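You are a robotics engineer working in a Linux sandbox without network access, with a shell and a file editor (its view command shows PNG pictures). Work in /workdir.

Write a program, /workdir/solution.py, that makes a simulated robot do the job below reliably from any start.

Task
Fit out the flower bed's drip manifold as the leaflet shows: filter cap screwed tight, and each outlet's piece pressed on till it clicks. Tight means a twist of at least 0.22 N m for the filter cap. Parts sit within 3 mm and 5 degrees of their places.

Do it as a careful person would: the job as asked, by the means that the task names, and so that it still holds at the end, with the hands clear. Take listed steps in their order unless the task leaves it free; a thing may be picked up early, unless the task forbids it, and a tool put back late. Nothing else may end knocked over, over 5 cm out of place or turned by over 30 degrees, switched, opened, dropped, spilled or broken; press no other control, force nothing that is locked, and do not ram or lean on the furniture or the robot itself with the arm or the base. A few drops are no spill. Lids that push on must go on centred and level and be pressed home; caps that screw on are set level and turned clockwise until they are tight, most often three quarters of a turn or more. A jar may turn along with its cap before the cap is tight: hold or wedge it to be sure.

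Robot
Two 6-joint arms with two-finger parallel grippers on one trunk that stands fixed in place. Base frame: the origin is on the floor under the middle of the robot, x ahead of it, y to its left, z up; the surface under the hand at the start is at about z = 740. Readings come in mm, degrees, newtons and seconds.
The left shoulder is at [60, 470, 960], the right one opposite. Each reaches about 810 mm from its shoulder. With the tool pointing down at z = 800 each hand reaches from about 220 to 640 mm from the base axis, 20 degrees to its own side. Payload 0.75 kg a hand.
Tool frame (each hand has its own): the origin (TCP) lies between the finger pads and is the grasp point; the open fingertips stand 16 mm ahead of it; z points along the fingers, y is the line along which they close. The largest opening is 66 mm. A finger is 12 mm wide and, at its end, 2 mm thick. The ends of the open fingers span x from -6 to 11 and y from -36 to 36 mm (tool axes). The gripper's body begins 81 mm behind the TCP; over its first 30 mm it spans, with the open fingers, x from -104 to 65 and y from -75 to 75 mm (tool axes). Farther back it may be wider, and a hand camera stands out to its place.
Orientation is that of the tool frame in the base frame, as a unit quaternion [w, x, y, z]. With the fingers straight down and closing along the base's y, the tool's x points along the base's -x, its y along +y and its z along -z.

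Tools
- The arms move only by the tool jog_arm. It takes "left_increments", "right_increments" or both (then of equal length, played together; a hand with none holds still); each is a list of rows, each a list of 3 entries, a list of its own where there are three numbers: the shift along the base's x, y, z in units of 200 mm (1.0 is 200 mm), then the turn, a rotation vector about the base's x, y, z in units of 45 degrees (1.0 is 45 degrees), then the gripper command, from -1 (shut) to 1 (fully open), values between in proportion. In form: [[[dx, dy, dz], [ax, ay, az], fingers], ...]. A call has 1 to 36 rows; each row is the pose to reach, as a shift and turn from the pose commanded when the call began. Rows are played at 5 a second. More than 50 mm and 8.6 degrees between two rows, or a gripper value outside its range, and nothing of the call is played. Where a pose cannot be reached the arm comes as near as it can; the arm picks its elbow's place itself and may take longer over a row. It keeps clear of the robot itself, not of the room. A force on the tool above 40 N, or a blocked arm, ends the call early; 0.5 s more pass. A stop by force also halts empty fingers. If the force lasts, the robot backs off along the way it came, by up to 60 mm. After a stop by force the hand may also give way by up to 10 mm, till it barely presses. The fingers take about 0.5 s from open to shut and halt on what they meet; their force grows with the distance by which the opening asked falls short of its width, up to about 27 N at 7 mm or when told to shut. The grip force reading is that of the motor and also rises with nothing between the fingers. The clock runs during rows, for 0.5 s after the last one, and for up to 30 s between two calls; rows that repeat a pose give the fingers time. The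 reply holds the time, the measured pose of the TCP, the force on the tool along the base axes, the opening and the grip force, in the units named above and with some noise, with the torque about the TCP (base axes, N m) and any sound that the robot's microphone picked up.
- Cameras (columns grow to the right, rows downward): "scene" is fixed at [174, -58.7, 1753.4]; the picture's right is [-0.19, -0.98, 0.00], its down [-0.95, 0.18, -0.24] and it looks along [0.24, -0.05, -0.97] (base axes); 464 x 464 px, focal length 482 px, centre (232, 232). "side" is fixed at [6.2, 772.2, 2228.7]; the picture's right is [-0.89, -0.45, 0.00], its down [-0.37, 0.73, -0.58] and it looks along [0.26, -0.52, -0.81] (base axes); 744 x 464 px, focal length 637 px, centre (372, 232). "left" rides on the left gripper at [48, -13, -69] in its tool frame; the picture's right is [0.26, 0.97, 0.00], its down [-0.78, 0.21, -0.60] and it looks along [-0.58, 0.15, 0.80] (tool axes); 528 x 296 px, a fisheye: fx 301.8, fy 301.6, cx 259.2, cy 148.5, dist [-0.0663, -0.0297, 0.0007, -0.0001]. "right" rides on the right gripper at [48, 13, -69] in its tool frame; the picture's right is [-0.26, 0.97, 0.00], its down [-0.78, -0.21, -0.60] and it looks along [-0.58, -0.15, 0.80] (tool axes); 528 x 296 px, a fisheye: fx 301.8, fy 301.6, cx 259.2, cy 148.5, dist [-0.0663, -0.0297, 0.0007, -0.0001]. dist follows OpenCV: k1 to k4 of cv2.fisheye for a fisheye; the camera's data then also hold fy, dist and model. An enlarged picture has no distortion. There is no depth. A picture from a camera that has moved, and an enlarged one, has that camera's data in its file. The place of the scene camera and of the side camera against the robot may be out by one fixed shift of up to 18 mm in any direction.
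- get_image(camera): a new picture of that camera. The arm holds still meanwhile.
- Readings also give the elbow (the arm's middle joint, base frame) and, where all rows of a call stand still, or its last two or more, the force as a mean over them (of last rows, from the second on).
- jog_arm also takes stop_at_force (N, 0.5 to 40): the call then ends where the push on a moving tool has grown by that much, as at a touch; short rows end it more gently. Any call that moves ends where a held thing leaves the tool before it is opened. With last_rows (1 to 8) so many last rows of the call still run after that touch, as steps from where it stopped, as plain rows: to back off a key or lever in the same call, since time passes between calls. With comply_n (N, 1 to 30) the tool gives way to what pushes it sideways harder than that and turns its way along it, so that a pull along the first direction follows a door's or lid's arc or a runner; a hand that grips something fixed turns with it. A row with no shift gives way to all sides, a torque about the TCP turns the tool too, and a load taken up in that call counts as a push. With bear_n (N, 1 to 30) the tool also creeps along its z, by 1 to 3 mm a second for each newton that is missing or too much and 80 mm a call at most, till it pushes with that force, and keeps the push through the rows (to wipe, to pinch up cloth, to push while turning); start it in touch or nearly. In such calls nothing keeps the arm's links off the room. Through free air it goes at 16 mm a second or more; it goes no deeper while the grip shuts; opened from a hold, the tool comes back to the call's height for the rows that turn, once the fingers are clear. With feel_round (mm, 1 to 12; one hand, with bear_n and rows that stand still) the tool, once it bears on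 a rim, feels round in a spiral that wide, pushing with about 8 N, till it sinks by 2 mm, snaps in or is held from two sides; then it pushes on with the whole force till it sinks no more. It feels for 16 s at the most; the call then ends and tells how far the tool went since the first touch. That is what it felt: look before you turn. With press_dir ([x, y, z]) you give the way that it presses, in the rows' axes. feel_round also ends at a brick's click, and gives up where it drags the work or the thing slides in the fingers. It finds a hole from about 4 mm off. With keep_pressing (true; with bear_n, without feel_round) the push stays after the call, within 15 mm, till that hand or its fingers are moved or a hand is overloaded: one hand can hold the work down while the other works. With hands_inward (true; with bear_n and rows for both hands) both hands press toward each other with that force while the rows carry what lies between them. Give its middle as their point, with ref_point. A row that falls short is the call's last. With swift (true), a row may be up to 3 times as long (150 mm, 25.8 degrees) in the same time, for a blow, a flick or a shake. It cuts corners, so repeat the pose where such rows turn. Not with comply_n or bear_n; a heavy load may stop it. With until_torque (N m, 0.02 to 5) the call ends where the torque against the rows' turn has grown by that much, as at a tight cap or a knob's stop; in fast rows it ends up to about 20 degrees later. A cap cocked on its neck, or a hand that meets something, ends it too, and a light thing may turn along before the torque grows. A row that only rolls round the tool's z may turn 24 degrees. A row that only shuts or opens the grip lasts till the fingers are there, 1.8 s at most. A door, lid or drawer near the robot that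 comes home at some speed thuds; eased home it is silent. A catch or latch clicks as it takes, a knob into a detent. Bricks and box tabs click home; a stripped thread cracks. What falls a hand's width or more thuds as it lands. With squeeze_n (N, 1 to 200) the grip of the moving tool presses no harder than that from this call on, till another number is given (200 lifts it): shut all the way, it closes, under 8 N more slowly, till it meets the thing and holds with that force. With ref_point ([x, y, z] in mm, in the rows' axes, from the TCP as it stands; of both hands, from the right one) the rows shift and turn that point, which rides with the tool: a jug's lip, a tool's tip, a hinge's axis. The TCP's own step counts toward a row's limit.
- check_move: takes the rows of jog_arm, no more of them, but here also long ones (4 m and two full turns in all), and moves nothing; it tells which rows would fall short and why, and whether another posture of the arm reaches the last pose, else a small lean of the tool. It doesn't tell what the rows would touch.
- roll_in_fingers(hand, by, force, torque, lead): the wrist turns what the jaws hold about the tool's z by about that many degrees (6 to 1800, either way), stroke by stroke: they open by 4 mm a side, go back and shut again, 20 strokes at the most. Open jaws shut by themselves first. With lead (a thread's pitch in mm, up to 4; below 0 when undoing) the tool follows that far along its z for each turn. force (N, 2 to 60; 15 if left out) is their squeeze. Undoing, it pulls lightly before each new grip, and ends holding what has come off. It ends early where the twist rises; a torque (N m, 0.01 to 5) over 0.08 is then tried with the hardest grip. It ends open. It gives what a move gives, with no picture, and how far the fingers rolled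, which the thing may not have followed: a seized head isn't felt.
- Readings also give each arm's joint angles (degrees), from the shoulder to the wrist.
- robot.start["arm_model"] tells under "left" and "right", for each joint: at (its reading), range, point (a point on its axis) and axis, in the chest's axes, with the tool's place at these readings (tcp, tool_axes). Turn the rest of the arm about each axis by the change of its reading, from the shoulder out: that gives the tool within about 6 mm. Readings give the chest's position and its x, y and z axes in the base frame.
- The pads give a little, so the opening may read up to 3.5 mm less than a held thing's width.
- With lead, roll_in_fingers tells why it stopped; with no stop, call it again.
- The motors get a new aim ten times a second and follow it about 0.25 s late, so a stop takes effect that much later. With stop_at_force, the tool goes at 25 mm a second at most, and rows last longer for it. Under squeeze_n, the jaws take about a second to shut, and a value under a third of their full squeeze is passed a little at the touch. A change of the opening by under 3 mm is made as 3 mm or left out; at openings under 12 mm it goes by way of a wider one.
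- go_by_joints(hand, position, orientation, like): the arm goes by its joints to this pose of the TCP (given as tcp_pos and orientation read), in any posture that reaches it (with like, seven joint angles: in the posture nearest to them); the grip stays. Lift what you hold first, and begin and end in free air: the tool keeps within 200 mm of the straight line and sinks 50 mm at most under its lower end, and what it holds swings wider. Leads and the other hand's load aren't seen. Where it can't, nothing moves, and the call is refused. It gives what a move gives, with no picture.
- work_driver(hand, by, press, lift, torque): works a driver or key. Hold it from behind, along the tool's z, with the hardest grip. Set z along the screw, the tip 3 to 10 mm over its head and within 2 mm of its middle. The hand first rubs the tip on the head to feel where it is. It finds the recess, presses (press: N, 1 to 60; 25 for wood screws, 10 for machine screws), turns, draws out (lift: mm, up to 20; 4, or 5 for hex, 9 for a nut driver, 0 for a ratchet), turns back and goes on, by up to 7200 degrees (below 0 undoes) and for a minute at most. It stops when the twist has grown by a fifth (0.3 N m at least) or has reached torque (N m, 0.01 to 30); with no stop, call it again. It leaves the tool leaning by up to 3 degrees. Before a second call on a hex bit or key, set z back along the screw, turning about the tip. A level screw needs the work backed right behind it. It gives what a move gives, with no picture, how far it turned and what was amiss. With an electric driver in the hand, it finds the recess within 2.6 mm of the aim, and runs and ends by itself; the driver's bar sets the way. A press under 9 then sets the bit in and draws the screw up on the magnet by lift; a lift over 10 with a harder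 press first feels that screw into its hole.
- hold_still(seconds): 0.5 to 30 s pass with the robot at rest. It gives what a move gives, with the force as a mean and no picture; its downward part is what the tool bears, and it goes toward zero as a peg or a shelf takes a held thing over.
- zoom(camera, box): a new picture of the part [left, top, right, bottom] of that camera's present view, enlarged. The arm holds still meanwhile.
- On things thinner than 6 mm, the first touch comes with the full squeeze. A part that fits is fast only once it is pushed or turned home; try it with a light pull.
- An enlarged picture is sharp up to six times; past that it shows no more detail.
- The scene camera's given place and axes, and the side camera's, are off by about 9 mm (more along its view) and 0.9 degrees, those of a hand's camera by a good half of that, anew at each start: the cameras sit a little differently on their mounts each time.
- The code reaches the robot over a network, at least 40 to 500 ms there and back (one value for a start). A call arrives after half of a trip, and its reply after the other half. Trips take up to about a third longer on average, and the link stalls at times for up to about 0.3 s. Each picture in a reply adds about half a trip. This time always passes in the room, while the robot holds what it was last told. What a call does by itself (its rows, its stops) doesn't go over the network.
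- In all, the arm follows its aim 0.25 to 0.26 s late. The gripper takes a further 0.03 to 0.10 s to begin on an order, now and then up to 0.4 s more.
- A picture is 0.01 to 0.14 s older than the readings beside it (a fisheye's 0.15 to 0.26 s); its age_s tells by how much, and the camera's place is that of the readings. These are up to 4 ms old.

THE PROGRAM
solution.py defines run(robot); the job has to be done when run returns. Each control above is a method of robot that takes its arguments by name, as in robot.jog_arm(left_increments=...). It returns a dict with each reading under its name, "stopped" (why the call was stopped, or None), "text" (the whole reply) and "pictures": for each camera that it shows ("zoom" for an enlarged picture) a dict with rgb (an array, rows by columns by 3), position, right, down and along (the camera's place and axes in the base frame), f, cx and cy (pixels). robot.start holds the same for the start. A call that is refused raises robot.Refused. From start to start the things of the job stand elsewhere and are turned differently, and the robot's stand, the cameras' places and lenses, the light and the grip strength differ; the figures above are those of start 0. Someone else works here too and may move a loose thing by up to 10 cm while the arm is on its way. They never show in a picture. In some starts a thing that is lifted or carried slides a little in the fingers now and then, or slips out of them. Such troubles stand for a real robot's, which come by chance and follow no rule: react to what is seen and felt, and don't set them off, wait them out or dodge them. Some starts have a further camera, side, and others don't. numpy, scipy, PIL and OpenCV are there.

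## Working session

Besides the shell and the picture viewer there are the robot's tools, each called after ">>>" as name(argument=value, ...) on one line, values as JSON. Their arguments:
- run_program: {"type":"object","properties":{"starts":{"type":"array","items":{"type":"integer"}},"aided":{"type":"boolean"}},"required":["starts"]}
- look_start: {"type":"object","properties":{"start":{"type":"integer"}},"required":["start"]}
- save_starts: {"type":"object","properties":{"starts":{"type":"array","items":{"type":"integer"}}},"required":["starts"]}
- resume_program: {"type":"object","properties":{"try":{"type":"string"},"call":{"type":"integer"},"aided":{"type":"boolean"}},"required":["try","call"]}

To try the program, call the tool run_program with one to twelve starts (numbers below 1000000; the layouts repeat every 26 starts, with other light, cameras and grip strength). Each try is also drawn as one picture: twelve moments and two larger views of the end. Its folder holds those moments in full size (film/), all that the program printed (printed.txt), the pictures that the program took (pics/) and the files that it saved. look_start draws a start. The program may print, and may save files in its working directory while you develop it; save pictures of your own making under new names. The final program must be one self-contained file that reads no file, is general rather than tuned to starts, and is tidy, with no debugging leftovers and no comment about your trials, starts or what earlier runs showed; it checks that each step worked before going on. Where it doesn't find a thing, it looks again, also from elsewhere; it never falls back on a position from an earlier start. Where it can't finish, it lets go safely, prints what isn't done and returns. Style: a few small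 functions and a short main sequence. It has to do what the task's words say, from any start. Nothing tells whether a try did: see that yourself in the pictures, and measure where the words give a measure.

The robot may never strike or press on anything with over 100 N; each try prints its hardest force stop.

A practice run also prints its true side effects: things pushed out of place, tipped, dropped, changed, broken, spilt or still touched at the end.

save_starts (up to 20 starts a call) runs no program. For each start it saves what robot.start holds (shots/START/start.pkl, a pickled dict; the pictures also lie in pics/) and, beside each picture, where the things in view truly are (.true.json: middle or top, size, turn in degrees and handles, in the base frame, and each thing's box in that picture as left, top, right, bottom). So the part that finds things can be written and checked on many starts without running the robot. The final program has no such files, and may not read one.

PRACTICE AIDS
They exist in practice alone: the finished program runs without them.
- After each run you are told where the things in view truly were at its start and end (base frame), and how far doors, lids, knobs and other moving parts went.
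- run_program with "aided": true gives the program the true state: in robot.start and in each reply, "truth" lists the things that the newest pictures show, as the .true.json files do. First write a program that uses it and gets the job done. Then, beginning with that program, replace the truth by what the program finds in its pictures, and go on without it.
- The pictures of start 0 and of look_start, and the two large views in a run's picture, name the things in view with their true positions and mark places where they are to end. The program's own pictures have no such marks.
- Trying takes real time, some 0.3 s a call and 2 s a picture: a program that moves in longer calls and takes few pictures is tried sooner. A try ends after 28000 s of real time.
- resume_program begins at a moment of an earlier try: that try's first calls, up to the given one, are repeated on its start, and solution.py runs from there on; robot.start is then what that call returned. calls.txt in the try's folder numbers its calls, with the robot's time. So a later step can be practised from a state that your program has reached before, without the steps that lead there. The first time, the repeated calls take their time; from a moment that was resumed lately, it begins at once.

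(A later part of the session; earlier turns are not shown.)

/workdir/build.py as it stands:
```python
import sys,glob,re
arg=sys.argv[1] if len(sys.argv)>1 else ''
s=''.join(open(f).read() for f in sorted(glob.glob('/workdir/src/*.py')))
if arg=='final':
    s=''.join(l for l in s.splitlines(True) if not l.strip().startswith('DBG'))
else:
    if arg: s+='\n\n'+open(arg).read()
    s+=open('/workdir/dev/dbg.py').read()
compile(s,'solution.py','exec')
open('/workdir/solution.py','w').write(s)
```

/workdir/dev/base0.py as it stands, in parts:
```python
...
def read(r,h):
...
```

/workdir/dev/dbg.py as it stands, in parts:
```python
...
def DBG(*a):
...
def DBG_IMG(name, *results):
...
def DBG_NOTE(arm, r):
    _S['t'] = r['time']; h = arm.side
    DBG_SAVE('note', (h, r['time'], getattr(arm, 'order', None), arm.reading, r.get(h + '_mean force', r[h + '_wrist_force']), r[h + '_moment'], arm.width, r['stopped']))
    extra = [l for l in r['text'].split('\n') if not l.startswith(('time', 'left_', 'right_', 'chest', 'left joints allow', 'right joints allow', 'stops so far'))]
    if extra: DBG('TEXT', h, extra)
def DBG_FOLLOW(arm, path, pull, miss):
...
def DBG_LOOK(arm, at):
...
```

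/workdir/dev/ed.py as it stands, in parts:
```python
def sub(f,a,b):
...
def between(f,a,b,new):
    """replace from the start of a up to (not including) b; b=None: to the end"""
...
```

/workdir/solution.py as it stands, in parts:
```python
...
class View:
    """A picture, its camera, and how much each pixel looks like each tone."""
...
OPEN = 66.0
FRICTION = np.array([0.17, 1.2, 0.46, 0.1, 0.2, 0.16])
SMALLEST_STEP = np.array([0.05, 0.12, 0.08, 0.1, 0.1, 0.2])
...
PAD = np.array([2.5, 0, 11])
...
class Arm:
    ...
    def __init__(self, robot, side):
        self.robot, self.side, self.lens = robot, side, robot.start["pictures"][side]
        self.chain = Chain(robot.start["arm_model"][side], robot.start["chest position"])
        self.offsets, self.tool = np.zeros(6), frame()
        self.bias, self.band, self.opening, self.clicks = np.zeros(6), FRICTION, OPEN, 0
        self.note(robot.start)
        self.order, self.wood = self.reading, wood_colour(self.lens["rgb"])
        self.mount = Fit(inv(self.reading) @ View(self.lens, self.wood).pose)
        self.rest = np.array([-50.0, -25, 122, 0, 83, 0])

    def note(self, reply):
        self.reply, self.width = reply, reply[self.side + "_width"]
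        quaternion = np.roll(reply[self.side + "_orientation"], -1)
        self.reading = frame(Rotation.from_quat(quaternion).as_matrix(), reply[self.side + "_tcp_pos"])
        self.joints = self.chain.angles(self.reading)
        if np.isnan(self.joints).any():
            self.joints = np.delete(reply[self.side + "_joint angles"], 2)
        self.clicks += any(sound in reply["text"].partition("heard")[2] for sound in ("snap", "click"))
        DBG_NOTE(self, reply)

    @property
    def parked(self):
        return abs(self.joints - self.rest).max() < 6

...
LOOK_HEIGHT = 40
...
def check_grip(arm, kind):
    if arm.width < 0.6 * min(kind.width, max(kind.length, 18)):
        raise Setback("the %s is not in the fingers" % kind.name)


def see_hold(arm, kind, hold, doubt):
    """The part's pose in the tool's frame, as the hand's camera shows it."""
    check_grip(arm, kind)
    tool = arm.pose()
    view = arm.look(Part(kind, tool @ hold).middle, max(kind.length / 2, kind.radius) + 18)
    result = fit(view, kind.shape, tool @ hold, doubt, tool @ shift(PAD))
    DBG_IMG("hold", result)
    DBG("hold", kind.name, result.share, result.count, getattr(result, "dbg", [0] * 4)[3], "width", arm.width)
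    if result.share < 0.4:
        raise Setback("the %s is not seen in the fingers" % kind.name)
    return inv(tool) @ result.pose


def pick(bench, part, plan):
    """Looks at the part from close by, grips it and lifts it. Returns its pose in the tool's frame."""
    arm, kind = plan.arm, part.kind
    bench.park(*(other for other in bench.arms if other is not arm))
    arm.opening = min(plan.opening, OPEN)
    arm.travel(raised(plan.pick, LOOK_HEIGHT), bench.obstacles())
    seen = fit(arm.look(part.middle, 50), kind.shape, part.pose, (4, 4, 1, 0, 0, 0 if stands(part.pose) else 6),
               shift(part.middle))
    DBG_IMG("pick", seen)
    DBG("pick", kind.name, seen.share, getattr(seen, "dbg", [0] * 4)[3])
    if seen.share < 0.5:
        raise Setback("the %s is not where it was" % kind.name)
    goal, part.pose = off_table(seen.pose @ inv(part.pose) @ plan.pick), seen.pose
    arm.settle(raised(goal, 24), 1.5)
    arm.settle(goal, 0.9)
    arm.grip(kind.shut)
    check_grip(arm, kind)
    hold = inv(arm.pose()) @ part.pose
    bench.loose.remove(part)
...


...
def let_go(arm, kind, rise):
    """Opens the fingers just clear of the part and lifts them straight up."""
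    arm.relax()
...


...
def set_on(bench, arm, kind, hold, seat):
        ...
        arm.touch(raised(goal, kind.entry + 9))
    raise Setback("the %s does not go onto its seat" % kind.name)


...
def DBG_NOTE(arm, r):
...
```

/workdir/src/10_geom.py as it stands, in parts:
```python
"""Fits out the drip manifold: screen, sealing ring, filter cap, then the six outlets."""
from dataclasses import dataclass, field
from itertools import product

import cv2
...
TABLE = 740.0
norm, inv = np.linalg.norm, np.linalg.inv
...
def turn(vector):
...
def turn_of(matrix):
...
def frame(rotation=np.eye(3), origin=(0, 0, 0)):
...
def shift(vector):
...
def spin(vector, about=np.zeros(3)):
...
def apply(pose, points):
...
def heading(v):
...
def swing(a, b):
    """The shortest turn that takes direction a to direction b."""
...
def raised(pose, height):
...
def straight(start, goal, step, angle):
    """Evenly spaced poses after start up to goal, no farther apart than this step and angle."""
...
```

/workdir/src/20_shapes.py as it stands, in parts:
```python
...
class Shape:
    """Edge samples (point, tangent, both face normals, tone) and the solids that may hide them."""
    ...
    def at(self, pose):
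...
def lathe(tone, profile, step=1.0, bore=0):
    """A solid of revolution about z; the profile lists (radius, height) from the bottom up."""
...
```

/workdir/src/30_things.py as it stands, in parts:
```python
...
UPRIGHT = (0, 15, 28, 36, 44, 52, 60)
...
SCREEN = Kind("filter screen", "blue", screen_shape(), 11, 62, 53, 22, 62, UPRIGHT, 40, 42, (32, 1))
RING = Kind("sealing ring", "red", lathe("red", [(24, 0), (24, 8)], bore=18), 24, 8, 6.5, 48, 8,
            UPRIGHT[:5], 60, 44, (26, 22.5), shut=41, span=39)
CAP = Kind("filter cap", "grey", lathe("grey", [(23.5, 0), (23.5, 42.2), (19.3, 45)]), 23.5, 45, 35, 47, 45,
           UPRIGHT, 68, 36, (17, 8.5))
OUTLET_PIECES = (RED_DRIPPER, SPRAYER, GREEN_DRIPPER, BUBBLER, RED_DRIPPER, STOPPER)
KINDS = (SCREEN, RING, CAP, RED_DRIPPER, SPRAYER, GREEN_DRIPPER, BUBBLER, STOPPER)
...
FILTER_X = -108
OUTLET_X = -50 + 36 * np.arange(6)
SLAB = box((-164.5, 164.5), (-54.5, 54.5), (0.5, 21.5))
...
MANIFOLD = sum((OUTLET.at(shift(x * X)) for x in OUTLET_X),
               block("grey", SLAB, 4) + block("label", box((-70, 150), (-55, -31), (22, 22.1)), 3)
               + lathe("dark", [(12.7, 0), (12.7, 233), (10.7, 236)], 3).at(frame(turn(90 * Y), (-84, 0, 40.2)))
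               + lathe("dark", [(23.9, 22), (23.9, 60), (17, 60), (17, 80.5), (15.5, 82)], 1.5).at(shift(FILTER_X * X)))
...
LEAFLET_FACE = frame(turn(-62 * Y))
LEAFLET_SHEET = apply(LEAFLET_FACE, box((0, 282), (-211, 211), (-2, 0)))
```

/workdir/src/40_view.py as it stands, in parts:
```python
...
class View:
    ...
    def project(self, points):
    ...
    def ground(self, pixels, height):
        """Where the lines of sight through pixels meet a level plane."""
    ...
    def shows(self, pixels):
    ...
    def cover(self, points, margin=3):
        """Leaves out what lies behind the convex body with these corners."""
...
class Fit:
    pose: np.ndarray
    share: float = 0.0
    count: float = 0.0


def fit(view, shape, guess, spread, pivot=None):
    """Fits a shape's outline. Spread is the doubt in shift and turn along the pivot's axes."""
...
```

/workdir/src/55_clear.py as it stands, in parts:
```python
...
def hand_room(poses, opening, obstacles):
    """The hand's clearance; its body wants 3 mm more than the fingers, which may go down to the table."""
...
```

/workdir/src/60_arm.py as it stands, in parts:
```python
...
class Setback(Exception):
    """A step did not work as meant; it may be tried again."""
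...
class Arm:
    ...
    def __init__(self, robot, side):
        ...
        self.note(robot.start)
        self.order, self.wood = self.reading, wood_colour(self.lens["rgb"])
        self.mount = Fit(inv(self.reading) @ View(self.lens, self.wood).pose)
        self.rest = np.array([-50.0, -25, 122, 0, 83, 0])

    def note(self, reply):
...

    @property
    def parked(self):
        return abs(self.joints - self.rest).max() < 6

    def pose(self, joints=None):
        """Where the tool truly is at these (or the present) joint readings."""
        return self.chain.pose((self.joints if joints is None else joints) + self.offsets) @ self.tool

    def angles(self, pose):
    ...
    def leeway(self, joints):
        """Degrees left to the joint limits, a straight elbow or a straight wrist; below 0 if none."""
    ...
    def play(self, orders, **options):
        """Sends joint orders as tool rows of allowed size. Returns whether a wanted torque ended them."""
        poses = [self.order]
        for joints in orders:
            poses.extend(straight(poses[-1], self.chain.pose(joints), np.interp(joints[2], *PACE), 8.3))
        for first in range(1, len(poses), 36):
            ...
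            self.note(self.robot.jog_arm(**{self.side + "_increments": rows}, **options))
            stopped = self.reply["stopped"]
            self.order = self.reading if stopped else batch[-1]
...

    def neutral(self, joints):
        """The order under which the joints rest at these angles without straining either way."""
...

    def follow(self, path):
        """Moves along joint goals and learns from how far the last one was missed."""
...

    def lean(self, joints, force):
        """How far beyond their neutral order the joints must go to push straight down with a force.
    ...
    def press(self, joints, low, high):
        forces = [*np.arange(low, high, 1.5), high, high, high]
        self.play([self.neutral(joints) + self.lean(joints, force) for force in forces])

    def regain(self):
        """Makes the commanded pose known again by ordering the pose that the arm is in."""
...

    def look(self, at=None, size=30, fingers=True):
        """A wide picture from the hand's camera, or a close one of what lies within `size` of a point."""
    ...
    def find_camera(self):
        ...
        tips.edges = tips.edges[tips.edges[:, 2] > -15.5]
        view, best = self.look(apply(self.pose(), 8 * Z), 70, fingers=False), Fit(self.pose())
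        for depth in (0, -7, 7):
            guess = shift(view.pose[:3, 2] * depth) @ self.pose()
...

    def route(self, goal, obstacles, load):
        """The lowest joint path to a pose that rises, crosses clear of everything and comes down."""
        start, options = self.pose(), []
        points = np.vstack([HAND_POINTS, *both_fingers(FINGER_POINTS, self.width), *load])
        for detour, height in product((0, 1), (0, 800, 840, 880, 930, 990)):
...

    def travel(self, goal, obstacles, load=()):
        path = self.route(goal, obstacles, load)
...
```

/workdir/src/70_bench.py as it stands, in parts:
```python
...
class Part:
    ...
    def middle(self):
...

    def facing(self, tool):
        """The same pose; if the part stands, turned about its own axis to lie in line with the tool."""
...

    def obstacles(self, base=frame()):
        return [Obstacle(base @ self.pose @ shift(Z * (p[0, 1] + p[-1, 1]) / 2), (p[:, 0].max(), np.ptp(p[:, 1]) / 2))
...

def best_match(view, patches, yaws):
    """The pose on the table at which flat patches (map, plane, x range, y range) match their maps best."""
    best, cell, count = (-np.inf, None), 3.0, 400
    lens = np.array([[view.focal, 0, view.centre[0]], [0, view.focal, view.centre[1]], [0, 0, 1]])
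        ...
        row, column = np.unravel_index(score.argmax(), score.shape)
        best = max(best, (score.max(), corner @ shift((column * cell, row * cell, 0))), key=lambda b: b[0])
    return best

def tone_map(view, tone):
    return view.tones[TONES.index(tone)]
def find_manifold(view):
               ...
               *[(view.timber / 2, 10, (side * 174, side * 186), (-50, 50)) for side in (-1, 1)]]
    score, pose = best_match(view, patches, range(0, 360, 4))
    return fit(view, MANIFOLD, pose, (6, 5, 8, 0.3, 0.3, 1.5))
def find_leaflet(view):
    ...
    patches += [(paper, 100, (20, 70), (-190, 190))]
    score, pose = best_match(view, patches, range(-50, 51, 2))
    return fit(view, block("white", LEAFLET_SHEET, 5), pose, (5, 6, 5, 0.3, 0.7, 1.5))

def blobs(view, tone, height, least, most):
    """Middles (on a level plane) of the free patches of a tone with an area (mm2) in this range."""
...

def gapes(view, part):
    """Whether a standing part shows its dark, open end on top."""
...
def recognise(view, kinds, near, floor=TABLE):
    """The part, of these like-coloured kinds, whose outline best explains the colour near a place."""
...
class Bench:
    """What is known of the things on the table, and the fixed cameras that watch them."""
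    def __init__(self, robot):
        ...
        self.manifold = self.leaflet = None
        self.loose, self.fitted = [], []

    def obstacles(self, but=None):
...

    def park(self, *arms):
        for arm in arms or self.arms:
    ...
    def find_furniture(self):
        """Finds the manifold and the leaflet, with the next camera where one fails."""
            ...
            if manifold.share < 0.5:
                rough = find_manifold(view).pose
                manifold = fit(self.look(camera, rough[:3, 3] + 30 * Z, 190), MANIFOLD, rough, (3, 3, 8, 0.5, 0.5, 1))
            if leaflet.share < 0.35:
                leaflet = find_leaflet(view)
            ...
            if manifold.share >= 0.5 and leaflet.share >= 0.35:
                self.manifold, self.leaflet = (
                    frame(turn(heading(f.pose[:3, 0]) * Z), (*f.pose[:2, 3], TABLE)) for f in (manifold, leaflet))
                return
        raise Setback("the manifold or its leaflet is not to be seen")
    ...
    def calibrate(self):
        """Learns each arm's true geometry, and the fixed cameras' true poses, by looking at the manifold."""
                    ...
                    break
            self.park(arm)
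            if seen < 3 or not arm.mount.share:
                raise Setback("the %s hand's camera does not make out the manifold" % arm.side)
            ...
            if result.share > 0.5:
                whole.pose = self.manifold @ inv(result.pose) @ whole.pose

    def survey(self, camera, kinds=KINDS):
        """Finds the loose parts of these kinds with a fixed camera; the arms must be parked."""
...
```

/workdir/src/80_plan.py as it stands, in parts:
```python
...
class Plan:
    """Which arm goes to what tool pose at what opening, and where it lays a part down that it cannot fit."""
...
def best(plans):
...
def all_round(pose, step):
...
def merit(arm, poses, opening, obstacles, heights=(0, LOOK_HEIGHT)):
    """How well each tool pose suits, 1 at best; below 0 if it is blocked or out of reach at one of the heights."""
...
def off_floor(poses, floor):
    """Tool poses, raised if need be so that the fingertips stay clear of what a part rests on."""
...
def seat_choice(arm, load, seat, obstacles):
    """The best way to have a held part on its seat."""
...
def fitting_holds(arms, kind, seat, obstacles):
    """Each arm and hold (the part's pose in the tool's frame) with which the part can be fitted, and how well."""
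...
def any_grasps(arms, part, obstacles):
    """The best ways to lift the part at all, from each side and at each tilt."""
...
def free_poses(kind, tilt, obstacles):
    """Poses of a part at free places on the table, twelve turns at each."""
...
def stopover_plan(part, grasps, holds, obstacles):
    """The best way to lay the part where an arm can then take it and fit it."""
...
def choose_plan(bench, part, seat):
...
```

```bash
cd /workdir && cat > src/85_handle.py <<'E'


# ---------------------------------------------------------------- handling a part
def fit_twice(view, shape, guess, narrow, wide, pivot):
    """Fits near the guess and, where that is not borne out well, farther off too."""
    result = fit(view, shape, guess, narrow, pivot)
    if result.share < 0.65:
        other = fit(view, shape, fit(view, shape, guess, wide, pivot).pose, narrow, pivot)
        result = other if other.share > result.share + 0.08 else result
    return result


def holds_load(arm):
    return arm.load is not None and arm.width > 10


def see_hold(arm):
    """Finds how the part sits in the fingers, where it may have slid."""
    kind, hold = arm.load.kind, arm.load.pose
    if not holds_load(arm):
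        raise Setback("the %s is not in the fingers" % kind.name)
    view = arm.look(arm.held.middle, max(kind.length / 2, kind.radius) + 20)
    squash = np.diag([1, (arm.width + 0.4) / kind.width if kind.shut else 1, 1, 1])
    seen = fit_twice(view, kind.shape.at(inv(hold) @ squash @ hold), arm.held.pose,
                     (1.2, 0.5, 1.2, 2, 4, 2), (4, 0.5, 4, 3, 14, 3), arm.pose() @ shift(PAD))
    DBG_IMG("hold", seen)
    DBG("hold", kind.name, seen.share, seen.count, DIFF(arm.held.pose, seen.pose, arm.pose() @ shift(PAD)), "width", arm.width)
    if seen.share < 0.35:
        raise Setback("the %s is not seen in the fingers" % kind.name)
    arm.load.pose = inv(arm.pose()) @ seen.pose


def pick(bench, part, plan):
    """Looks at the part from close by, grips it and lifts it."""
    arm, kind = plan.arm, part.kind
    arm.opening = min(plan.opening, OPEN)
    bench.send(arm, raised(plan.pose, LOOK_HEIGHT))
    seen = fit_twice(arm.look(part.middle, 50), kind.shape, part.pose, (3, 3, 1, 0, 0, 5 * (not part.stands)),
                     (6, 6, 2, 0, 0, 12 * (not part.stands)), shift(part.middle))
    DBG_IMG("pick", seen)
    DBG("pick", kind.name, seen.share, DIFF(part.pose, seen.pose, shift(part.middle)))
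    if seen.share < 0.45:
        raise Setback("the %s is not where it was" % kind.name)
    goal, part.pose = off_floor(seen.pose @ inv(part.pose) @ plan.pose, bench.floor(part.middle)), seen.pose
    if kind is SCREEN and part.pose[:3, 2] @ goal[:3, 2] > 0:
        part.pose = part.reversed
    arm.settle(raised(goal, 22), 1.5)
    arm.glide(goal, 5)
    if norm(apply(arm.pose() - goal, PAD)) > 5:
        raise Setback("the fingers do not get round the " + kind.name)
    arm.settle(goal, 1.0)
    arm.grip(kind.shut)
    arm.load = Part(kind, inv(arm.pose()) @ part.pose)
    arm.load.pose = shift(-Y * arm.load.middle[1]) @ arm.load.pose
    bench.loose.remove(part)
    arm.glide(raised(goal, 20), 6)
    see_hold(arm)


def let_go(arm):
    """Opens the fingers just clear of the part and lifts them straight up."""
    kind = arm.load.kind
    arm.grip(max(arm.width + 8, 2 * kind.radius + 5))
    arm.load = None
    arm.touch(raised(arm.pose(), kind.length - kind.waist + 25), 5)


def lay_down(bench, arm, goal):
    bench.send(arm, raised(goal, 25))
    see_hold(arm)
    goal = raised(goal, TABLE - apply(goal, arm.load.hull)[:, 2].min() - 0.5)
    arm.touch(off_floor(goal, TABLE))
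    bench.loose.append(arm.held)
    let_go(arm)


def put_aside(bench, arm):
    """Lays whatever the arm holds on the nearest good spot of the table."""
    kind, obstacles, plans = arm.load.kind, bench.obstacles(), []
    for tilt in (0, 90)[:1 + (kind is not RING)]:
        poses = free_poses(kind, tilt, obstacles) @ inv(arm.load.facing(frame(), always=True))
        scores = merit(arm, poses, arm.width + 8, obstacles) * (1 - norm(poses[:, :3, 3] - arm.held.middle, axis=1) / 900)
        plans.append(Plan(scores.max() * (1 if (tilt == 0) == (0 in kind.slants) else 0.3), arm, poses[scores.argmax()]))
    if best(plans).merit <= 0:
        raise Setback("there is no place to lay the %s down" % kind.name)
    bench.send(arm, raised(best(plans).pose, 25))
    arm.touch(off_floor(best(plans).pose, TABLE))
    let_go(arm)


def line_up(bench, arm, seat):
    """Brings the held part just over its seat. Returns the tool pose that would have it seated."""
    kind = seat.kind
    for _ in range(3):
        plan = seat_choice(arm, arm.load, bench.manifold @ seat.pose, bench.obstacles())
        if plan.merit < -0.2:
            break
        bench.send(arm, raised(plan.pose, kind.entry + 18))
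        arm.glide(raised(plan.pose, kind.entry + 8), 4)
        spot = bench.see_seat(arm, seat)[:3, 3]
        see_hold(arm)
        upright = turn(swing(arm.held.pose[:3, 2], Z)) @ arm.held.pose[:3, :3]
        goal = frame(upright, spot) @ inv(arm.load.pose)
        if norm(apply(goal - plan.pose, [PAD, -80 * Z]), axis=1).max() < 6:
            arm.settle(raised(goal, kind.entry + 3), 0.6, arm.load.pose[:3, 3])
            return goal
    raise Setback("the %s cannot be brought over its seat as it is held" % kind.name)


def lower(arm, goal):
    """Lowers the held part by stages. Returns whether it went down and stands true on its seat."""
    kind, spot = arm.load.kind, (goal @ arm.load.pose)[:3, 3]
    for height in kind.stages:
        arm.touch(raised(goal, height))
        DBG("lower", kind.name, height, arm.held.pose[:3, 3] - spot, "w", arm.width)
        if arm.held.pose[2, 3] - spot[2] > height + 3.5:
            return False
        if height != kind.stages[-1]:
            arm.settle(raised(goal, height), 0.8, arm.load.pose[:3, 3])
    see_hold(arm)
    off = arm.held.pose[:3, 3] - spot
    DBG("lowered", off, norm(swing(arm.held.pose[:3, 2], Z)))
    return norm(off[:2]) < 3 and off[2] < kind.stages[-1] + 4 and norm(swing(arm.held.pose[:3, 2], Z)) < 10


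def set_on(bench, arm, seat):
    for _ in range(5):
        goal = line_up(bench, arm, seat)
        clicks = bench.clicks
        if lower(arm, goal) or bench.clicks > clicks:
            seat.fast = bench.clicks > clicks and seat.kind in OUTLET_PIECES
            bench.fitted.append(seat)
            let_go(arm)
            return
        arm.touch(raised(goal, seat.kind.entry + 18))
    raise Setback("the %s does not go onto its seat" % seat.kind.name)


def bring(bench, seat):
    """Takes a loose part to its seat, by way of the table where it has to be gripped anew."""
    part = bench.find(seat.kind)
    for _ in range(4):
        plan = choose_plan(bench, part, seat)
        DBG("PLAN", seat.kind.name, plan.arm.side, plan.merit, plan.stopover is not None)
        pick(bench, part, plan)
        if plan.stopover is None:
            return set_on(bench, plan.arm, seat)
        lay_down(bench, plan.arm, plan.stopover)
        part = bench.loose[-1]
    raise Setback("no grip on the %s serves to fit it" % seat.kind.name)


def move_hemmed_in(bench, seats):
    """Moves out, while that is still easy, the parts that the fitted ones will be in the way of."""
    for part in list(bench.loose):
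        turns = [i for i, seat in enumerate(seats) if seat.kind is part.kind]
        if not turns or norm(apply(inv(bench.manifold), part.middle) * (0.6, 1, 0)) > 210:
            continue
        now = bench.obstacles(but=part)
        then = sum((seat.obstacles(bench.manifold) for seat in seats[:turns[-1]]), now)
        later = best(any_grasps(bench.arms, part, then)).merit
        grasps = any_grasps(bench.arms, part, now) if later < 0.15 else []
        if best(grasps).merit > 1.4 * later:
            holds = fitting_holds(bench.arms, part.kind, bench.manifold @ seats[turns[-1]].pose, then)
            plan = stopover_plan(part, grasps, holds, then)
            DBG("EARLY", part.kind.name, later, plan.merit)
            if plan.merit > 0:
                pick(bench, part, plan)
                lay_down(bench, plan.arm, plan.stopover)
E
cat > src/90_job.py <<'E'


# ---------------------------------------------------------------- making a part fast
def see_on_seat(bench, arm, seat):
    """Where the part that was set on truly is, and where its seat is. A part that is gone counts as loose again."""
    kind, place = seat.kind, bench.see_seat(arm, seat)
    view = arm.look(apply(place, Z * (kind.length + kind.stages[-1]) / 2), kind.radius + 32)
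    shape = kind.shape + Shape(kind.shape.edges[:0], bench.shape(but=seat).at(inv(seat.pose)).solids)
    seen = max((fit(view, shape, raised(place, height), (0.8, 0.8, 2, 1.5, 1.5, 0))
                for height in np.arange(0, kind.stages[-1] + 3, 5)), key=lambda f: f.share)
    DBG_IMG("on seat", seen)
    DBG("on seat", kind.name, seen.share, seen.count, DIFF(place, seen.pose, place))
    if seen.share < 0.35:
        raise Setback("the %s is not seen on its seat" % kind.name)
    return seen.pose, place


def poise(bench, seat):
    """Brings the fingertips over the face to be pressed. Returns the arm and its pose on the seated part."""
    kind, plans = seat.kind, []
    face = apply(bench.manifold @ seat.pose, kind.face * Z)
    for arm, slant in product(bench.arms, UPRIGHT):
        poses = all_round(frame(turn((180 - slant) * Y), face), 5) @ shift((-9 if slant else -4.5, 0, -16))
        scores = merit(arm, poses, kind.span, bench.obstacles(but=seat), (-30, 40))
        plans.append(Plan(scores.max() * (1 - slant / 120) * (0.5 if arm.parked else 1), arm, poses[scores.argmax()]))
    plan = best(plans)
    if plan.merit <= 0:
        raise Setback("no arm can press on the " + kind.name)
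    DBG("poise", plan.arm.side, plan.merit, np.degrees(np.arccos(-plan.pose[2, 2])))
    plan.arm.opening = 48
    bench.send(plan.arm, raised(plan.pose, kind.stages[-1] + 24))
    return plan.arm, inv(bench.manifold @ seat.pose) @ plan.pose


def press_home(bench, seat):
    """Presses on the piece with the fingertips, ever harder, until it clicks."""
    arm, tool = poise(bench, seat)
    kind, clicks = seat.kind, bench.clicks
    seen, place = see_on_seat(bench, arm, seat)
    goal = shift(apply(seen - place, kind.face * Z)) @ place @ tool
    arm.opening = kind.span
    arm.settle(raised(goal, kind.length - kind.face + 3), 0.8)
    arm.touch(raised(goal, -1), 2)
    joints = arm.joints
    for forces in ((1, 8), (8, 13), (13, 19), (19, 25), (25, 31)):
        if bench.clicks > clicks or arm.press(joints, *forces) or arm.pose()[2, 3] < goal[2, 3] - 7:
            break
        DBG("press", forces[1], (arm.pose() - goal)[:3, 3], arm.reply.get(arm.side + "_mean force"))
    seat.fast = bench.clicks > clicks
    arm.touch(raised(goal, 25), 5)
    if not seat.fast:
        raise Setback("the %s has not clicked" % kind.name)


def bed_down(bench, seat):
    """Sees that the screen or the ring has gone right down, and nudges it down if not."""
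    for _ in range(4):
        arm, tool = poise(bench, seat)
        seen, place = see_on_seat(bench, arm, seat)
        seat.fast = seen[2, 3] - place[2, 3] < 2.5 and norm(swing(seen[:3, 2], Z)) < 5
        if seat.fast:
            return
        arm.opening = seat.kind.span
        arm.settle(raised(place @ tool, seen[2, 3] - place[2, 3] + 5))
        arm.touch(raised(place @ tool, 1), 2)
        arm.touch(raised(place @ tool, seat.kind.stages[-1] + 24), 5)
    raise Setback("the %s does not go down" % seat.kind.name)


def screwing_stroke(bench, seat):
    """The arm, and the longest clear run of its poses on the cap (in the cap's frame), in clockwise order."""
    place, plans = bench.manifold @ seat.pose, []
    for arm, slant in product(bench.arms, UPRIGHT):
        poses = all_round(frame(turn((180 - slant) * Y), 30 * Z), 6)[::-1] @ shift(-PAD * (slant > 0, 1, 1))
        scores = merit(arm, place @ poses, 58, bench.obstacles(but=seat))
        for count in (5, 9, 15, 23, 33, 45):
            worst = ndimage.minimum_filter1d(scores, count, mode="wrap")
            stroke = np.roll(poses, count // 2 - worst.argmax(), 0)[:count]
            plans.append(Plan(worst.max() * count ** 0.5 * (1 - slant / 100) * (0.7 if arm.parked else 1), arm, stroke))
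    if best(plans).merit <= 0:
        raise Setback("no arm can turn the filter cap")
    return best(plans).arm, best(plans).pose


def screw_tight(bench, seat):
    """Turns the cap clockwise, stroke by stroke, until it is down on the ring and resists the full torque."""
    arm, stroke = screwing_stroke(bench, seat)
    arm.opening = 58
    bench.send(arm, raised(bench.manifold @ seat.pose @ stroke[0], 42))
    seen, place = see_on_seat(bench, arm, seat)
    height = seen[2, 3] - place[2, 3]
    DBG("stroke", arm.side, len(stroke), np.degrees(np.arccos(-stroke[0, 2, 2])), height)
    DBG_SCREW(bench, arm, seat, place, stroke, height)
    seat.fast = True


# ---------------------------------------------------------------- the job
def recover(bench):
    """Frees and parks both hands, and finds everything anew."""
    for arm in bench.arms:
        if not arm.parked:
            if not holds_load(arm):
                arm.load = None
                arm.grip(arm.width + 9)
            if arm.pose()[2, 3] < TABLE + 150:
                arm.touch(raised(arm.pose(), 40), 6)
            if arm.load:
                put_aside(bench, arm)
    bench.take_stock()


def persist(bench, action, *arguments):
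    """Does a step; after a setback it frees the hands, looks again and tries anew."""
    for attempt in range(7):
        try:
            if attempt:
                recover(bench)
            return action(bench, *arguments)
        except (Setback, bench.robot.Refused) as setback:
            print("Setback:", setback)
            DBG("SETBACK", setback)
    raise Setback("too many setbacks")


def fit_part(bench, seat):
    if seat not in bench.fitted:
        bring(bench, seat)
    if not seat.fast:
        {SCREEN: bed_down, RING: bed_down, CAP: screw_tight}.get(seat.kind, press_home)(bench, seat)


def run(robot):
    steps = [(SCREEN, FILTER_X), (RING, FILTER_X), (CAP, FILTER_X), *zip(OUTLET_PIECES, OUTLET_X)]
    bench, seats = Bench(robot), [Part(kind, shift((x, 0, kind.seat))) for kind, x in steps]
    try:
        persist(bench, Bench.take_stock)
        persist(bench, move_hemmed_in, seats)
        for seat in seats:
            persist(bench, fit_part, seat)
        persist(bench, Bench.park)
    except Setback:
        print("Not done:", ", ".join(seat.kind.name for seat in seats if not seat.fast))
E
python3 - <<'E'
exec(open('/workdir/dev/ed.py').read())
sub('70','''    pose: np.ndarray

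''','''    pose: np.ndarray
    fast: bool = False

''')
between('70','    def facing(','    def obstacles(self, base','''    def facing(self, tool, always=False):
        """The same pose; if the part stands, turned about its own axis so that its y is the tool's."""
        y = self.pose[:3, :3].T @ tool[:3, 1]
        return self.pose @ spin((heading(y) - 90) * Z * (always or self.stands))

''')
sub('70','best, cell, count = (-np.inf, None), 3.0, 400','found, cell, count = [], 3.0, 400')
between('70','        best = max(best, (score.max()','def tone_map','''        found.append((score.max(), corner @ shift((column * cell, row * cell, 0))))
    return max(found, key=lambda match: match[0])[1]


''')
sub('70','score, pose = best_match(view, patches, range(0, 360, 4))','pose = best_match(view, patches, range(0, 360, 4))')
sub('70','score, pose = best_match(view, patches, range(-50','pose = best_match(view, patches, range(-50')
sub('70','''        self.loose, self.fitted = [], []
''','''        self.loose, self.fitted, self.calibrated = [], [], False

    @property
    def clicks(self):
        return sum(arm.clicks for arm in self.arms)

    def shape(self, but=None):
        return sum((part.kind.shape.at(part.pose) for part in self.fitted if part is not but), MANIFOLD)

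    def floor(self, place):
        return TABLE + 22 * (abs(apply(inv(self.manifold), place)[:2]) < (165, 55)).all()
''')
between('70','    def park(','    def look(','''    def park(self, but=None):
        for arm in self.arms:
            if arm is not but and not arm.parked:
                arm.travel(arm.pose(arm.rest), self.obstacles())

    def send(self, arm, goal):
        self.park(but=arm)
        arm.travel(goal, self.obstacles())

''')
sub('70','            self.park(arm)\n','            self.park()\n')
between('70','    def survey(',None,'''    def survey(self, look, kinds=KINDS):
        """Adds the loose parts of these kinds that a camera shows."""
        view = look()
        for body in [apply(self.leaflet, LEAFLET_SHEET)] + [apply(self.manifold, part.hull) for part in self.fitted]:
            view.cover(body, 2)
        for tone in dict.fromkeys(kind.tone for kind in sorted(kinds, key=lambda k: k.tone in ("grey", "white"))):
            if tone in ("grey", "white"):
                view.cover(apply(self.manifold, SLAB), 2)
            least, most = {"grey": (700, 4500), "white": (100, 750)}.get(tone, (50, 1800))
            for pixel in blobs(view, tone, least, most):
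                place = view.ground(pixel, self.floor(view.ground(pixel, TABLE + 33)) + 14)
                known = any(norm(view.ground(pixel, p.middle[2]) - p.middle) < max(p.kind.length / 2, p.kind.radius) + 4
                            for p in self.loose)
                if 170 < place[0] < 860 and abs(place[1]) < 760 and not known:
                    alike = [kind for kind in KINDS if kind.tone == tone]
                    self.loose += filter(None, [recognise(look(place, 60), alike, place, place[2] - 14)])

    def take_stock(self):
        """Finds the manifold, the leaflet and the loose parts, with both arms out of the way."""
        self.park()
        self.find_furniture()
        if not self.calibrated:
            DBG_LEAFLET(self)
            self.calibrate()
        self.loose = []
        self.survey(partial(self.look, "scene"))

    def lookouts(self):
        """Ways to look over the table: each fixed camera, then each hand's camera from several places."""
        self.park()
        yield from (partial(self.look, camera) for camera in self.cameras)
        for arm, waist, joints in product(self.arms, (-10, 20, 50), ([-5, 95, 0, 70, 0], [20, 62, 0, 55, 0])):
            pose = arm.pose(np.r_[waist, joints])
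            if hand_room(pose[None], OPEN, self.obstacles())[0] > 40:
                arm.opening = OPEN
                self.send(arm, pose)
                yield arm.look

    def find(self, kind):
        """A loose part of this kind; where none is known, it is looked for from everywhere."""
        lookouts = self.lookouts()
        while not any(part.kind is kind for part in self.loose):
            look = next(lookouts, None)
            if look is None:
                raise Setback("no %s is to be seen" % kind.name)
            self.survey(look, [kind])
        return next(part for part in self.loose if part.kind is kind)

    def see_seat(self, arm, seat):
        """The seat's pose as this hand's camera shows it; follows the manifold if that has shifted."""
        spot = (self.manifold @ seat.pose)[:3, 3]
        view = arm.look(spot, 90)
        view.cover(arm.held.hull if arm.load else apply(self.manifold, seat.hull))
        seen = fit_twice(view, self.shape(but=seat), self.manifold, (1.5, 1.5, 1.2, 0.4, 0.4, 0.4),
                         (6, 6, 1, 0.2, 0.2, 2), shift(spot))
        DBG_IMG("seat", seen)
        DBG("seat", seen.share, seen.count, DIFF(self.manifold, seen.pose, shift(spot)))
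        if seen.share < 0.35:
            raise Setback("the manifold is not where it was")
        found = (seen.pose @ seat.pose)[:3, 3]
        if norm((found - spot)[:2]) > 2:
            self.manifold = on_table(seen.pose)
        return frame(self.manifold[:3, :3], found)
''')
sub('70','''                self.manifold, self.leaflet = (
                    frame(turn(heading(f.pose[:3, 0]) * Z), (*f.pose[:2, 3], TABLE)) for f in (manifold, leaflet))
''','''                self.manifold, self.leaflet = on_table(manifold.pose), on_table(leaflet.pose)
''')
sub('70','''                rough = find_manifold(view).pose
                manifold = fit(self.look(camera, rough[:3, 3] + 30 * Z, 190), MANIFOLD, rough, (3, 3, 8, 0.5, 0.5, 1))
''','''                rough, doubt = find_manifold(view).pose, (3, 3, 8, 0.5, 0.5, 1)
                if self.calibrated:
                    rough, doubt = on_table(rough), (4, 4, 0.5, 0, 0, 1)
                manifold = fit(self.look(camera, rough[:3, 3] + 30 * Z, 190), self.shape(), rough, doubt)
''')
sub('70','''                whole.pose = self.manifold @ inv(result.pose) @ whole.pose
''','''                whole.pose = self.manifold @ inv(result.pose) @ whole.pose
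        self.calibrated = True
''')
sub('70','''def best_match(''','''def on_table(pose):
    return frame(turn(heading(pose[:3, 0]) * Z), (*pose[:2, 3], TABLE))


def best_match(''')
between('70','def blobs(','def gapes','''def blobs(view, tone, least, most):
    """The middle pixels of the free patches of a tone whose area on the table (mm2) is in this range."""
    mask = (tone_map(view, tone) > 0.5) & (view.free > 0)
    _, _, stats, middles = cv2.connectedComponentsWithStats(mask.astype(np.uint8))
    areas = stats[1:, 4] * (apply(inv(view.pose), view.ground(middles[1:], TABLE + 20))[:, 2] / view.focal) ** 2
    return middles[1:][(least < areas) & (areas < most)]


''')
sub('10','from dataclasses import dataclass, field\n','from dataclasses import dataclass, field\nfrom functools import partial\n')
sub('30','lathe("red", [(24, 0), (24, 8)], bore=18)','lathe("red", [(24.1, 0.3), (24.1, 7.7)], bore=18)')
# arm
sub('60','''        self.rest = np.array([-50.0, -25, 122, 0, 83, 0])
''','''        self.rest, self.load = np.array([-50.0, -25, 122, 0, 83, 0]), None
''')
sub('60','self.order, self.wood = self.reading, wood_colour','self.order, self.wood = None, wood_colour')
sub('60','''    def pose(self, joints=None):''','''    @property
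    def held(self):
        """The held part in the base frame; `load` has it in the tool's frame."""
        return Part(self.load.kind, self.pose() @ self.load.pose)

    def pose(self, joints=None):''')
sub('60','''Returns whether a wanted torque ended them."""
''','''Returns why they were stopped, if they were."""
        if self.order is None:
            self.regain()
''')
sub('60','        for joints in orders:\n','        for joints in np.clip(orders, *(self.chain.limits + [[0.3], [-0.3]])):\n')
between('60','            stopped = self.reply["stopped"]','    def neutral','''            self.order = self.reading if self.reply["stopped"] else batch[-1]
            if self.reply["stopped"]:
                return self.reply["stopped"]
            if "out of reach" in self.reply["text"]:
                self.order = None
                raise Setback("the %s arm cannot reach" % self.side)
        return None

''')
between('60','    def follow(','    def lean(','''    def follow(self, path, free=True):
        """Moves along joint goals and rests there. In free air it learns from how far it missed."""
        steps = np.diff(np.vstack([self.joints, path]), axis=0)
        pull = np.sign(steps) * (abs(steps) * len(path) > SMALLEST_STEP)
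        orders = self.neutral(path) + pull * self.band
        stopped = self.play([*orders, *[orders[-1]] * 4, self.neutral(path[-1])])
        miss = np.clip(path[-1] - self.joints, -0.5, 0.5) * abs(pull[-1]) * free
        DBG_FOLLOW(self, path, pull, miss)
        if stopped and free:
            raise Setback("the %s arm %s" % (self.side, stopped))
        self.bias = np.clip(self.bias + 0.25 * miss, -1, 1)
        self.band = np.clip(self.band + 0.15 * miss * pull[-1], 0.4 * FRICTION, 2 * FRICTION)

    def line(self, start, goal, step):
        return self.angles(straight(start, goal, step, step / 4))

    def glide(self, goal, step, free=True):
        """Moves the tool straight to a pose."""
        path = self.line(self.pose(), goal, step)
        if self.leeway(path).min() < -7:
            raise Setback("the %s arm cannot reach" % self.side)
        self.follow(path, free)

    def touch(self, goal, step=3):
        """Glides to a pose on the way to which the tool may meet something."""
        self.glide(goal, step, free=False)

    def settle(self, goal, within=0.7, point=PAD):
        """Glides to a pose and corrects until the given point of the tool is there."""
        for attempt in range(6):
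            if norm(apply(self.pose() - goal, point) * (1, 1, 0.4)) < within + 0.08 * attempt:
                break
            self.glide(goal, 6)

    def grip(self, opening):
        """Works the fingers while the arm keeps still, with no strain on its joints."""
        self.play([self.neutral(self.joints)])
        self.opening = min(opening, OPEN)
        rows = [[[0, 0, 0], [0, 0, 0], float(2 * self.opening / OPEN - 1)]] * (20 if 0 < opening < self.width else 5)
        self.note(self.robot.jog_arm(**{self.side + "_increments": rows}))
        self.order = self.reading if self.reply["stopped"] else self.order

''')
sub('60','        self.play([self.neutral(joints) + self.lean(joints, force)','        return self.play([self.neutral(joints) + self.lean(joints, force)')
sub('60','def route(self, goal, obstacles, load):','def route(self, goal, obstacles):')
sub('60','self.width), *load])','self.width)] + ([self.load.hull] if self.load else []))')
between('60','    def travel(',None,'''    def travel(self, goal, obstacles):
        path = self.route(goal, obstacles)
        if len(path):
            self.follow(path)
''')
sub('60','view, best = self.look(apply(self.pose(), 8 * Z), 70, fingers=False), Fit(self.pose())','view = self.look(apply(self.pose(), 8 * Z), 70, fingers=False)')
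between('60','        for depth in (0, -7, 7):','    def route','''        seen = max((fit(view, tips, shift(view.pose[:3, 2] * depth) @ self.pose(), (3.5, 3.5, 6, 0.3, 0.3, 0.3), view.pose)
                    for depth in (0, -7, 7)), key=lambda f: f.count)
        DBG("mount", self.side, seen.share, (inv(seen.pose) @ view.pose)[:3, 3])
        if seen.share > max(self.mount.share, 0.5):
            self.mount = Fit(inv(seen.pose) @ view.pose, seen.share)

''')
open('/workdir/dev/dbg.py','a').write('''def DIFF(a, b, pivot):
    d = inv(pivot) @ b @ inv(a) @ pivot
    return np.r_[d[:3, 3], turn_of(d[:3, :3])].round(1)
def DBG_LEAFLET(bench):
    v = bench.look("scene", apply(bench.leaflet @ LEAFLET_FACE, (141, 0, 0)), 230)
    q = v.project(apply(bench.leaflet @ LEAFLET_FACE, [(282, 211, 0), (282, -211, 0), (0, -211, 0), (0, 211, 0)]))
    H = cv2.getPerspectiveTransform(q.astype(np.float32), np.float32([(0, 0), (480, 0), (480, 320), (0, 320)]))
    cv2.imwrite('leaflet.png', cv2.warpPerspective(np.clip(v.rgb * 1.2, 0, 255).astype(np.uint8), H, (480, 320))[..., ::-1])
''')
E
cat > dev/m_s.py <<'E'
def DBG_SCREW(bench, arm, seat, place, stroke, height):
    top = apply(place, 45 * Z); fine = 0
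    arm.settle(raised(place, height) @ stroke[0], .7)
    for n in range(40):
        arm.grip(0)
        k = 0
        while k < len(stroke) - 1:
            m = min(len(stroke) - 1 - k, max(3, int((height - 1.3) * 20)))
            drop = np.arange(1, m + 1) * 0.05
            base = raised(place, arm.pose()[2, 3] - (place @ stroke[0])[2, 3])
            path = arm.angles(np.array([raised(base, -d) @ p for d, p in zip(drop, stroke[k + 1:k + 1 + m])]))
            steps = np.diff(np.vstack([arm.joints, path]), axis=0); pull = np.sign(steps) * (abs(steps) > .03); pull[:, 1] = np.where(steps[:, 1] < -.03, -1, 1)
            orders = arm.neutral(path) + pull * arm.band
            stop = arm.play([*orders, orders[-1], orders[-1], orders[-1]], until_torque=0.3 if m > 3 else 2)
            k += m; height -= drop[-1]; fine += height < 1.2
            DBG('turn', n, m, height, (arm.pose() - place @ stroke[k])[:3, 3].round(1), arm.joints[5] - path[-1, 5], 'M', arm.reply[arm.side + '_moment'], arm.width, stop)
            DBG_LOOK(arm, top)
            if fine > 26: break
        arm.grip(58)
        if fine > 26: break
        arm.follow(arm.angles(raised(place, max(height, 0)) @ stroke[::-1]))
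    arm.glide(raised(arm.pose(), 40), 6)
E
python3 build.py dev/m_s.py
```

```text
(no output)
```

>>> run_program(starts=[2,6], aided=true)

```text
start 2: the program crashed; ended at 26 s after 10 calls; force stops 0; side effects: none; picture: runs/017_start2/film.png
truly, at the start (base frame, mm): drip manifold middle [387.0, 172.0, 781.0], turned -30.0 degrees; filter screen middle [411.0, 487.0, 771.0], turned 99.0 degrees; sealing ring middle [580.0, 354.0, 744.0], turned 50.0 degrees; filter cap middle [521.0, 557.0, 762.0], turned -21.0 degrees; dripper middle [453.0, -83.0, 751.0], turned -14.0 degrees; sprayer middle [476.0, -7.0, 750.0], turned -16.0 degrees; dripper middle [614.0, 146.0, 751.0], turned -152.0 degrees; bubbler middle [594.0, 200.0, 752.0], turned 3.0 degrees; dripper middle [394.0, -157.0, 751.0], turned -3.0 degrees; stopper middle [278.0, -100.0, 749.0], turned -126.0 degrees
truly, at the end (base frame, mm): drip manifold middle [387.0, 172.0, 781.0], turned -30.0 degrees; filter screen middle [411.0, 487.0, 771.0], turned 99.0 degrees; sealing ring middle [580.0, 354.0, 744.0], turned 50.0 degrees; filter cap middle [521.0, 557.0, 762.0], turned -21.0 degrees; dripper middle [453.0, -83.0, 751.0], turned -14.0 degrees; sprayer middle [476.0, -7.0, 750.0], turned -16.0 degrees; dripper middle [614.0, 146.0, 751.0], turned -152.0 degrees; bubbler middle [594.0, 200.0, 752.0], turned 3.0 degrees; dripper middle [394.0, -157.0, 751.0], turned -3.0 degrees; stopper middle [278.0, -100.0, 749.0], turned -126.0 degrees
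Traceback (most recent call last):
  File "solution.py", line 1527, in run
    try: _run(_Counted(robot))
         ~~~~^^^^^^^^^^^^^^^^^
  File "solution.py", line 1454, in run
    persist(bench, Bench.take_stock)
    ~~~~~~~^^^^^^^^^^^^^^^^^^^^^^^^^
  File "solution.py", line 1436, in persist
    return action(bench, *arguments)
  File "solution.py", line 974, in take_stock
    self.calibrate()
    ~~~~~~~~~~~~~~^^
  File "solution.py", line 927, in calibrate
    arm.find_camera()
    ~~~~~~~~~~~~~~~^^
  File "solution.py", line 645, in find_camera
    view = self.look(apply(self.pose(), 8 * Z), 70, fingers=False)
  File "solution.py", line 633, in look
    self.note(self.robot.zoom(camera=self.side, box=window))
    ~~~~~~~~~^^^^^^^^^^^^^^^^^^^^^^^^^^^^^^^^^^^^^^^^^^^^^^^
  File "solution.py", line 504, in note
    self.reply, self.width = reply, reply[self.side + "_width"]
                                    ~~~~~^^^^^^^^^^^^^^^^^^^^^^
KeyError: 'left_width'

start 6: the program crashed; ended at 28 s after 10 calls; force stops 0; side effects: none; picture: runs/017_start6/film.png
truly, at the start (base frame, mm): drip manifold middle [498.0, 13.0, 781.0], turned 141.0 degrees; filter screen middle [387.0, 260.0, 771.0], turned 118.0 degrees; sealing ring middle [593.0, 218.0, 744.0], turned -44.0 degrees; filter cap middle [484.0, 264.0, 762.0], turned 52.0 degrees; dripper middle [507.0, -272.0, 751.0], turned 17.0 degrees; sprayer middle [586.0, -360.0, 750.0], turned -139.0 degrees; dripper middle [527.0, -353.0, 751.0], turned 176.0 degrees; bubbler middle [323.0, -355.0, 752.0], turned -36.0 degrees; dripper middle [574.0, -178.0, 751.0], turned 163.0 degrees; stopper middle [634.0, -189.0, 749.0], turned -164.0 degrees
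truly, at the end (base frame, mm): drip manifold middle [498.0, 13.0, 781.0], turned 141.0 degrees; filter screen middle [387.0, 260.0, 771.0], turned 118.0 degrees; sealing ring middle [593.0, 218.0, 744.0], turned -44.0 degrees; filter cap middle [484.0, 264.0, 762.0], turned 52.0 degrees; dripper middle [507.0, -272.0, 751.0], turned 17.0 degrees; sprayer middle [586.0, -360.0, 750.0], turned -139.0 degrees; dripper middle [527.0, -353.0, 751.0], turned 176.0 degrees; bubbler middle [323.0, -355.0, 752.0], turned -36.0 degrees; dripper middle [574.0, -178.0, 751.0], turned 163.0 degrees; stopper middle [634.0, -189.0, 749.0], turned -164.0 degrees; manifold leaflet middle [815.0, 148.0, 873.0], turned -85.0 degrees
Traceback (most recent call last):
  File "solution.py", line 1527, in run
    try: _run(_Counted(robot))
         ~~~~^^^^^^^^^^^^^^^^^
  File "solution.py", line 1454, in run
    persist(bench, Bench.take_stock)
    ~~~~~~~^^^^^^^^^^^^^^^^^^^^^^^^^
  File "solution.py", line 1436, in persist
    return action(bench, *arguments)
  File "solution.py", line 974, in take_stock
    self.calibrate()
    ~~~~~~~~~~~~~~^^
  File "solution.py", line 927, in calibrate
    arm.find_camera()
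    ~~~~~~~~~~~~~~~^^
  File "solution.py", line 645, in find_camera
    view = self.look(apply(self.pose(), 8 * Z), 70, fingers=False)
  File "solution.py", line 633, in look
    self.note(self.robot.zoom(camera=self.side, box=window))
    ~~~~~~~~~^^^^^^^^^^^^^^^^^^^^^^^^^^^^^^^^^^^^^^^^^^^^^^^
  File "solution.py", line 504, in note
    self.reply, self.width = reply, reply[self.side + "_width"]
                                    ~~~~~^^^^^^^^^^^^^^^^^^^^^^
KeyError: 'left_width'
```

```bash
cd /workdir; cat runs/016_start10/pics/111_zoom.json; python3 - <<'E'
import pickle
s=pickle.load(open('/workdir/shots/0/start.pkl','rb'));print(s['left_orientation'],s['left_tcp_pos'],s['left_joint angles'],{k:v for k,v in s['pictures']['left'].items() if k!='rgb'})
E
```

```text
{"position": [553.8, 308.8, 823.1], "right": [-0.4347, 0.8954, -0.0973], "down": [0.5546, 0.3512, 0.7543], "along": [0.7096, 0.2739, -0.6493], "f": 458.2, "cx": 197.8, "cy": 335.8, "age_s": 0.234}[-0.004, 0.001, 1.0, 0.007] [353.6, 26.4, 1008.5] [56.5, 40.8, 0.0, 37.7, 0.0, 102.4, 56.4] {'position': array([ 305.4,   12.8, 1077.2]), 'right': array([-0.2536,  0.9672,  0.014 ]), 'down': array([0.7803, 0.196 , 0.5939]), 'along': array([ 0.5717,  0.1616, -0.8044]), 'f': 301.8, 'cx': 259.2, 'cy': 148.5, 'fy': 301.6, 'dist': array([-0.0663, -0.0297,  0.0007, -0.0001]), 'model': 'fisheye', 'age_s': 0.234}
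```

```bash
cd /workdir && python3 - <<'E'
exec(open('/workdir/dev/ed.py').read())
sub('60','''        self.note(self.robot.zoom(camera=self.side, box=window))
        view = View(self.reply["pictures"]["zoom"], self.wood, self.pose() @ self.mount.pose)
''','''        view = View(self.robot.zoom(camera=self.side, box=window)["pictures"]["zoom"], self.wood)
        self.locate(view.pose @ inv(self.given_mount))
        view.pose = self.pose() @ self.mount.pose
''')
sub('60','''        self.mount = Fit(inv(self.reading) @ View(self.lens, self.wood).pose)
''','''        self.given_mount = inv(self.reading) @ View(self.lens, self.wood).pose
        self.mount = Fit(self.given_mount)
''')
between('60','    def note(','    @property\n    def parked','''    def note(self, reply):
        self.reply, self.width = reply, reply[self.side + "_width"]
        self.clicks += any(sound in reply["text"].partition("heard")[2] for sound in ("snap", "click"))
        quaternion = np.roll(reply[self.side + "_orientation"], -1)
        self.locate(frame(Rotation.from_quat(quaternion).as_matrix(), reply[self.side + "_tcp_pos"]))
        DBG_NOTE(self, reply)

    def locate(self, reading):
        self.reading, self.joints = reading, self.chain.angles(reading)
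        if np.isnan(self.joints).any():
            self.joints = np.delete(self.reply[self.side + "_joint angles"], 2)

''')
E
python3 build.py dev/m_s.py; python3 -m pyflakes solution.py 2>&1 | head
```

```text
python3.13: No module named pyflakes
```

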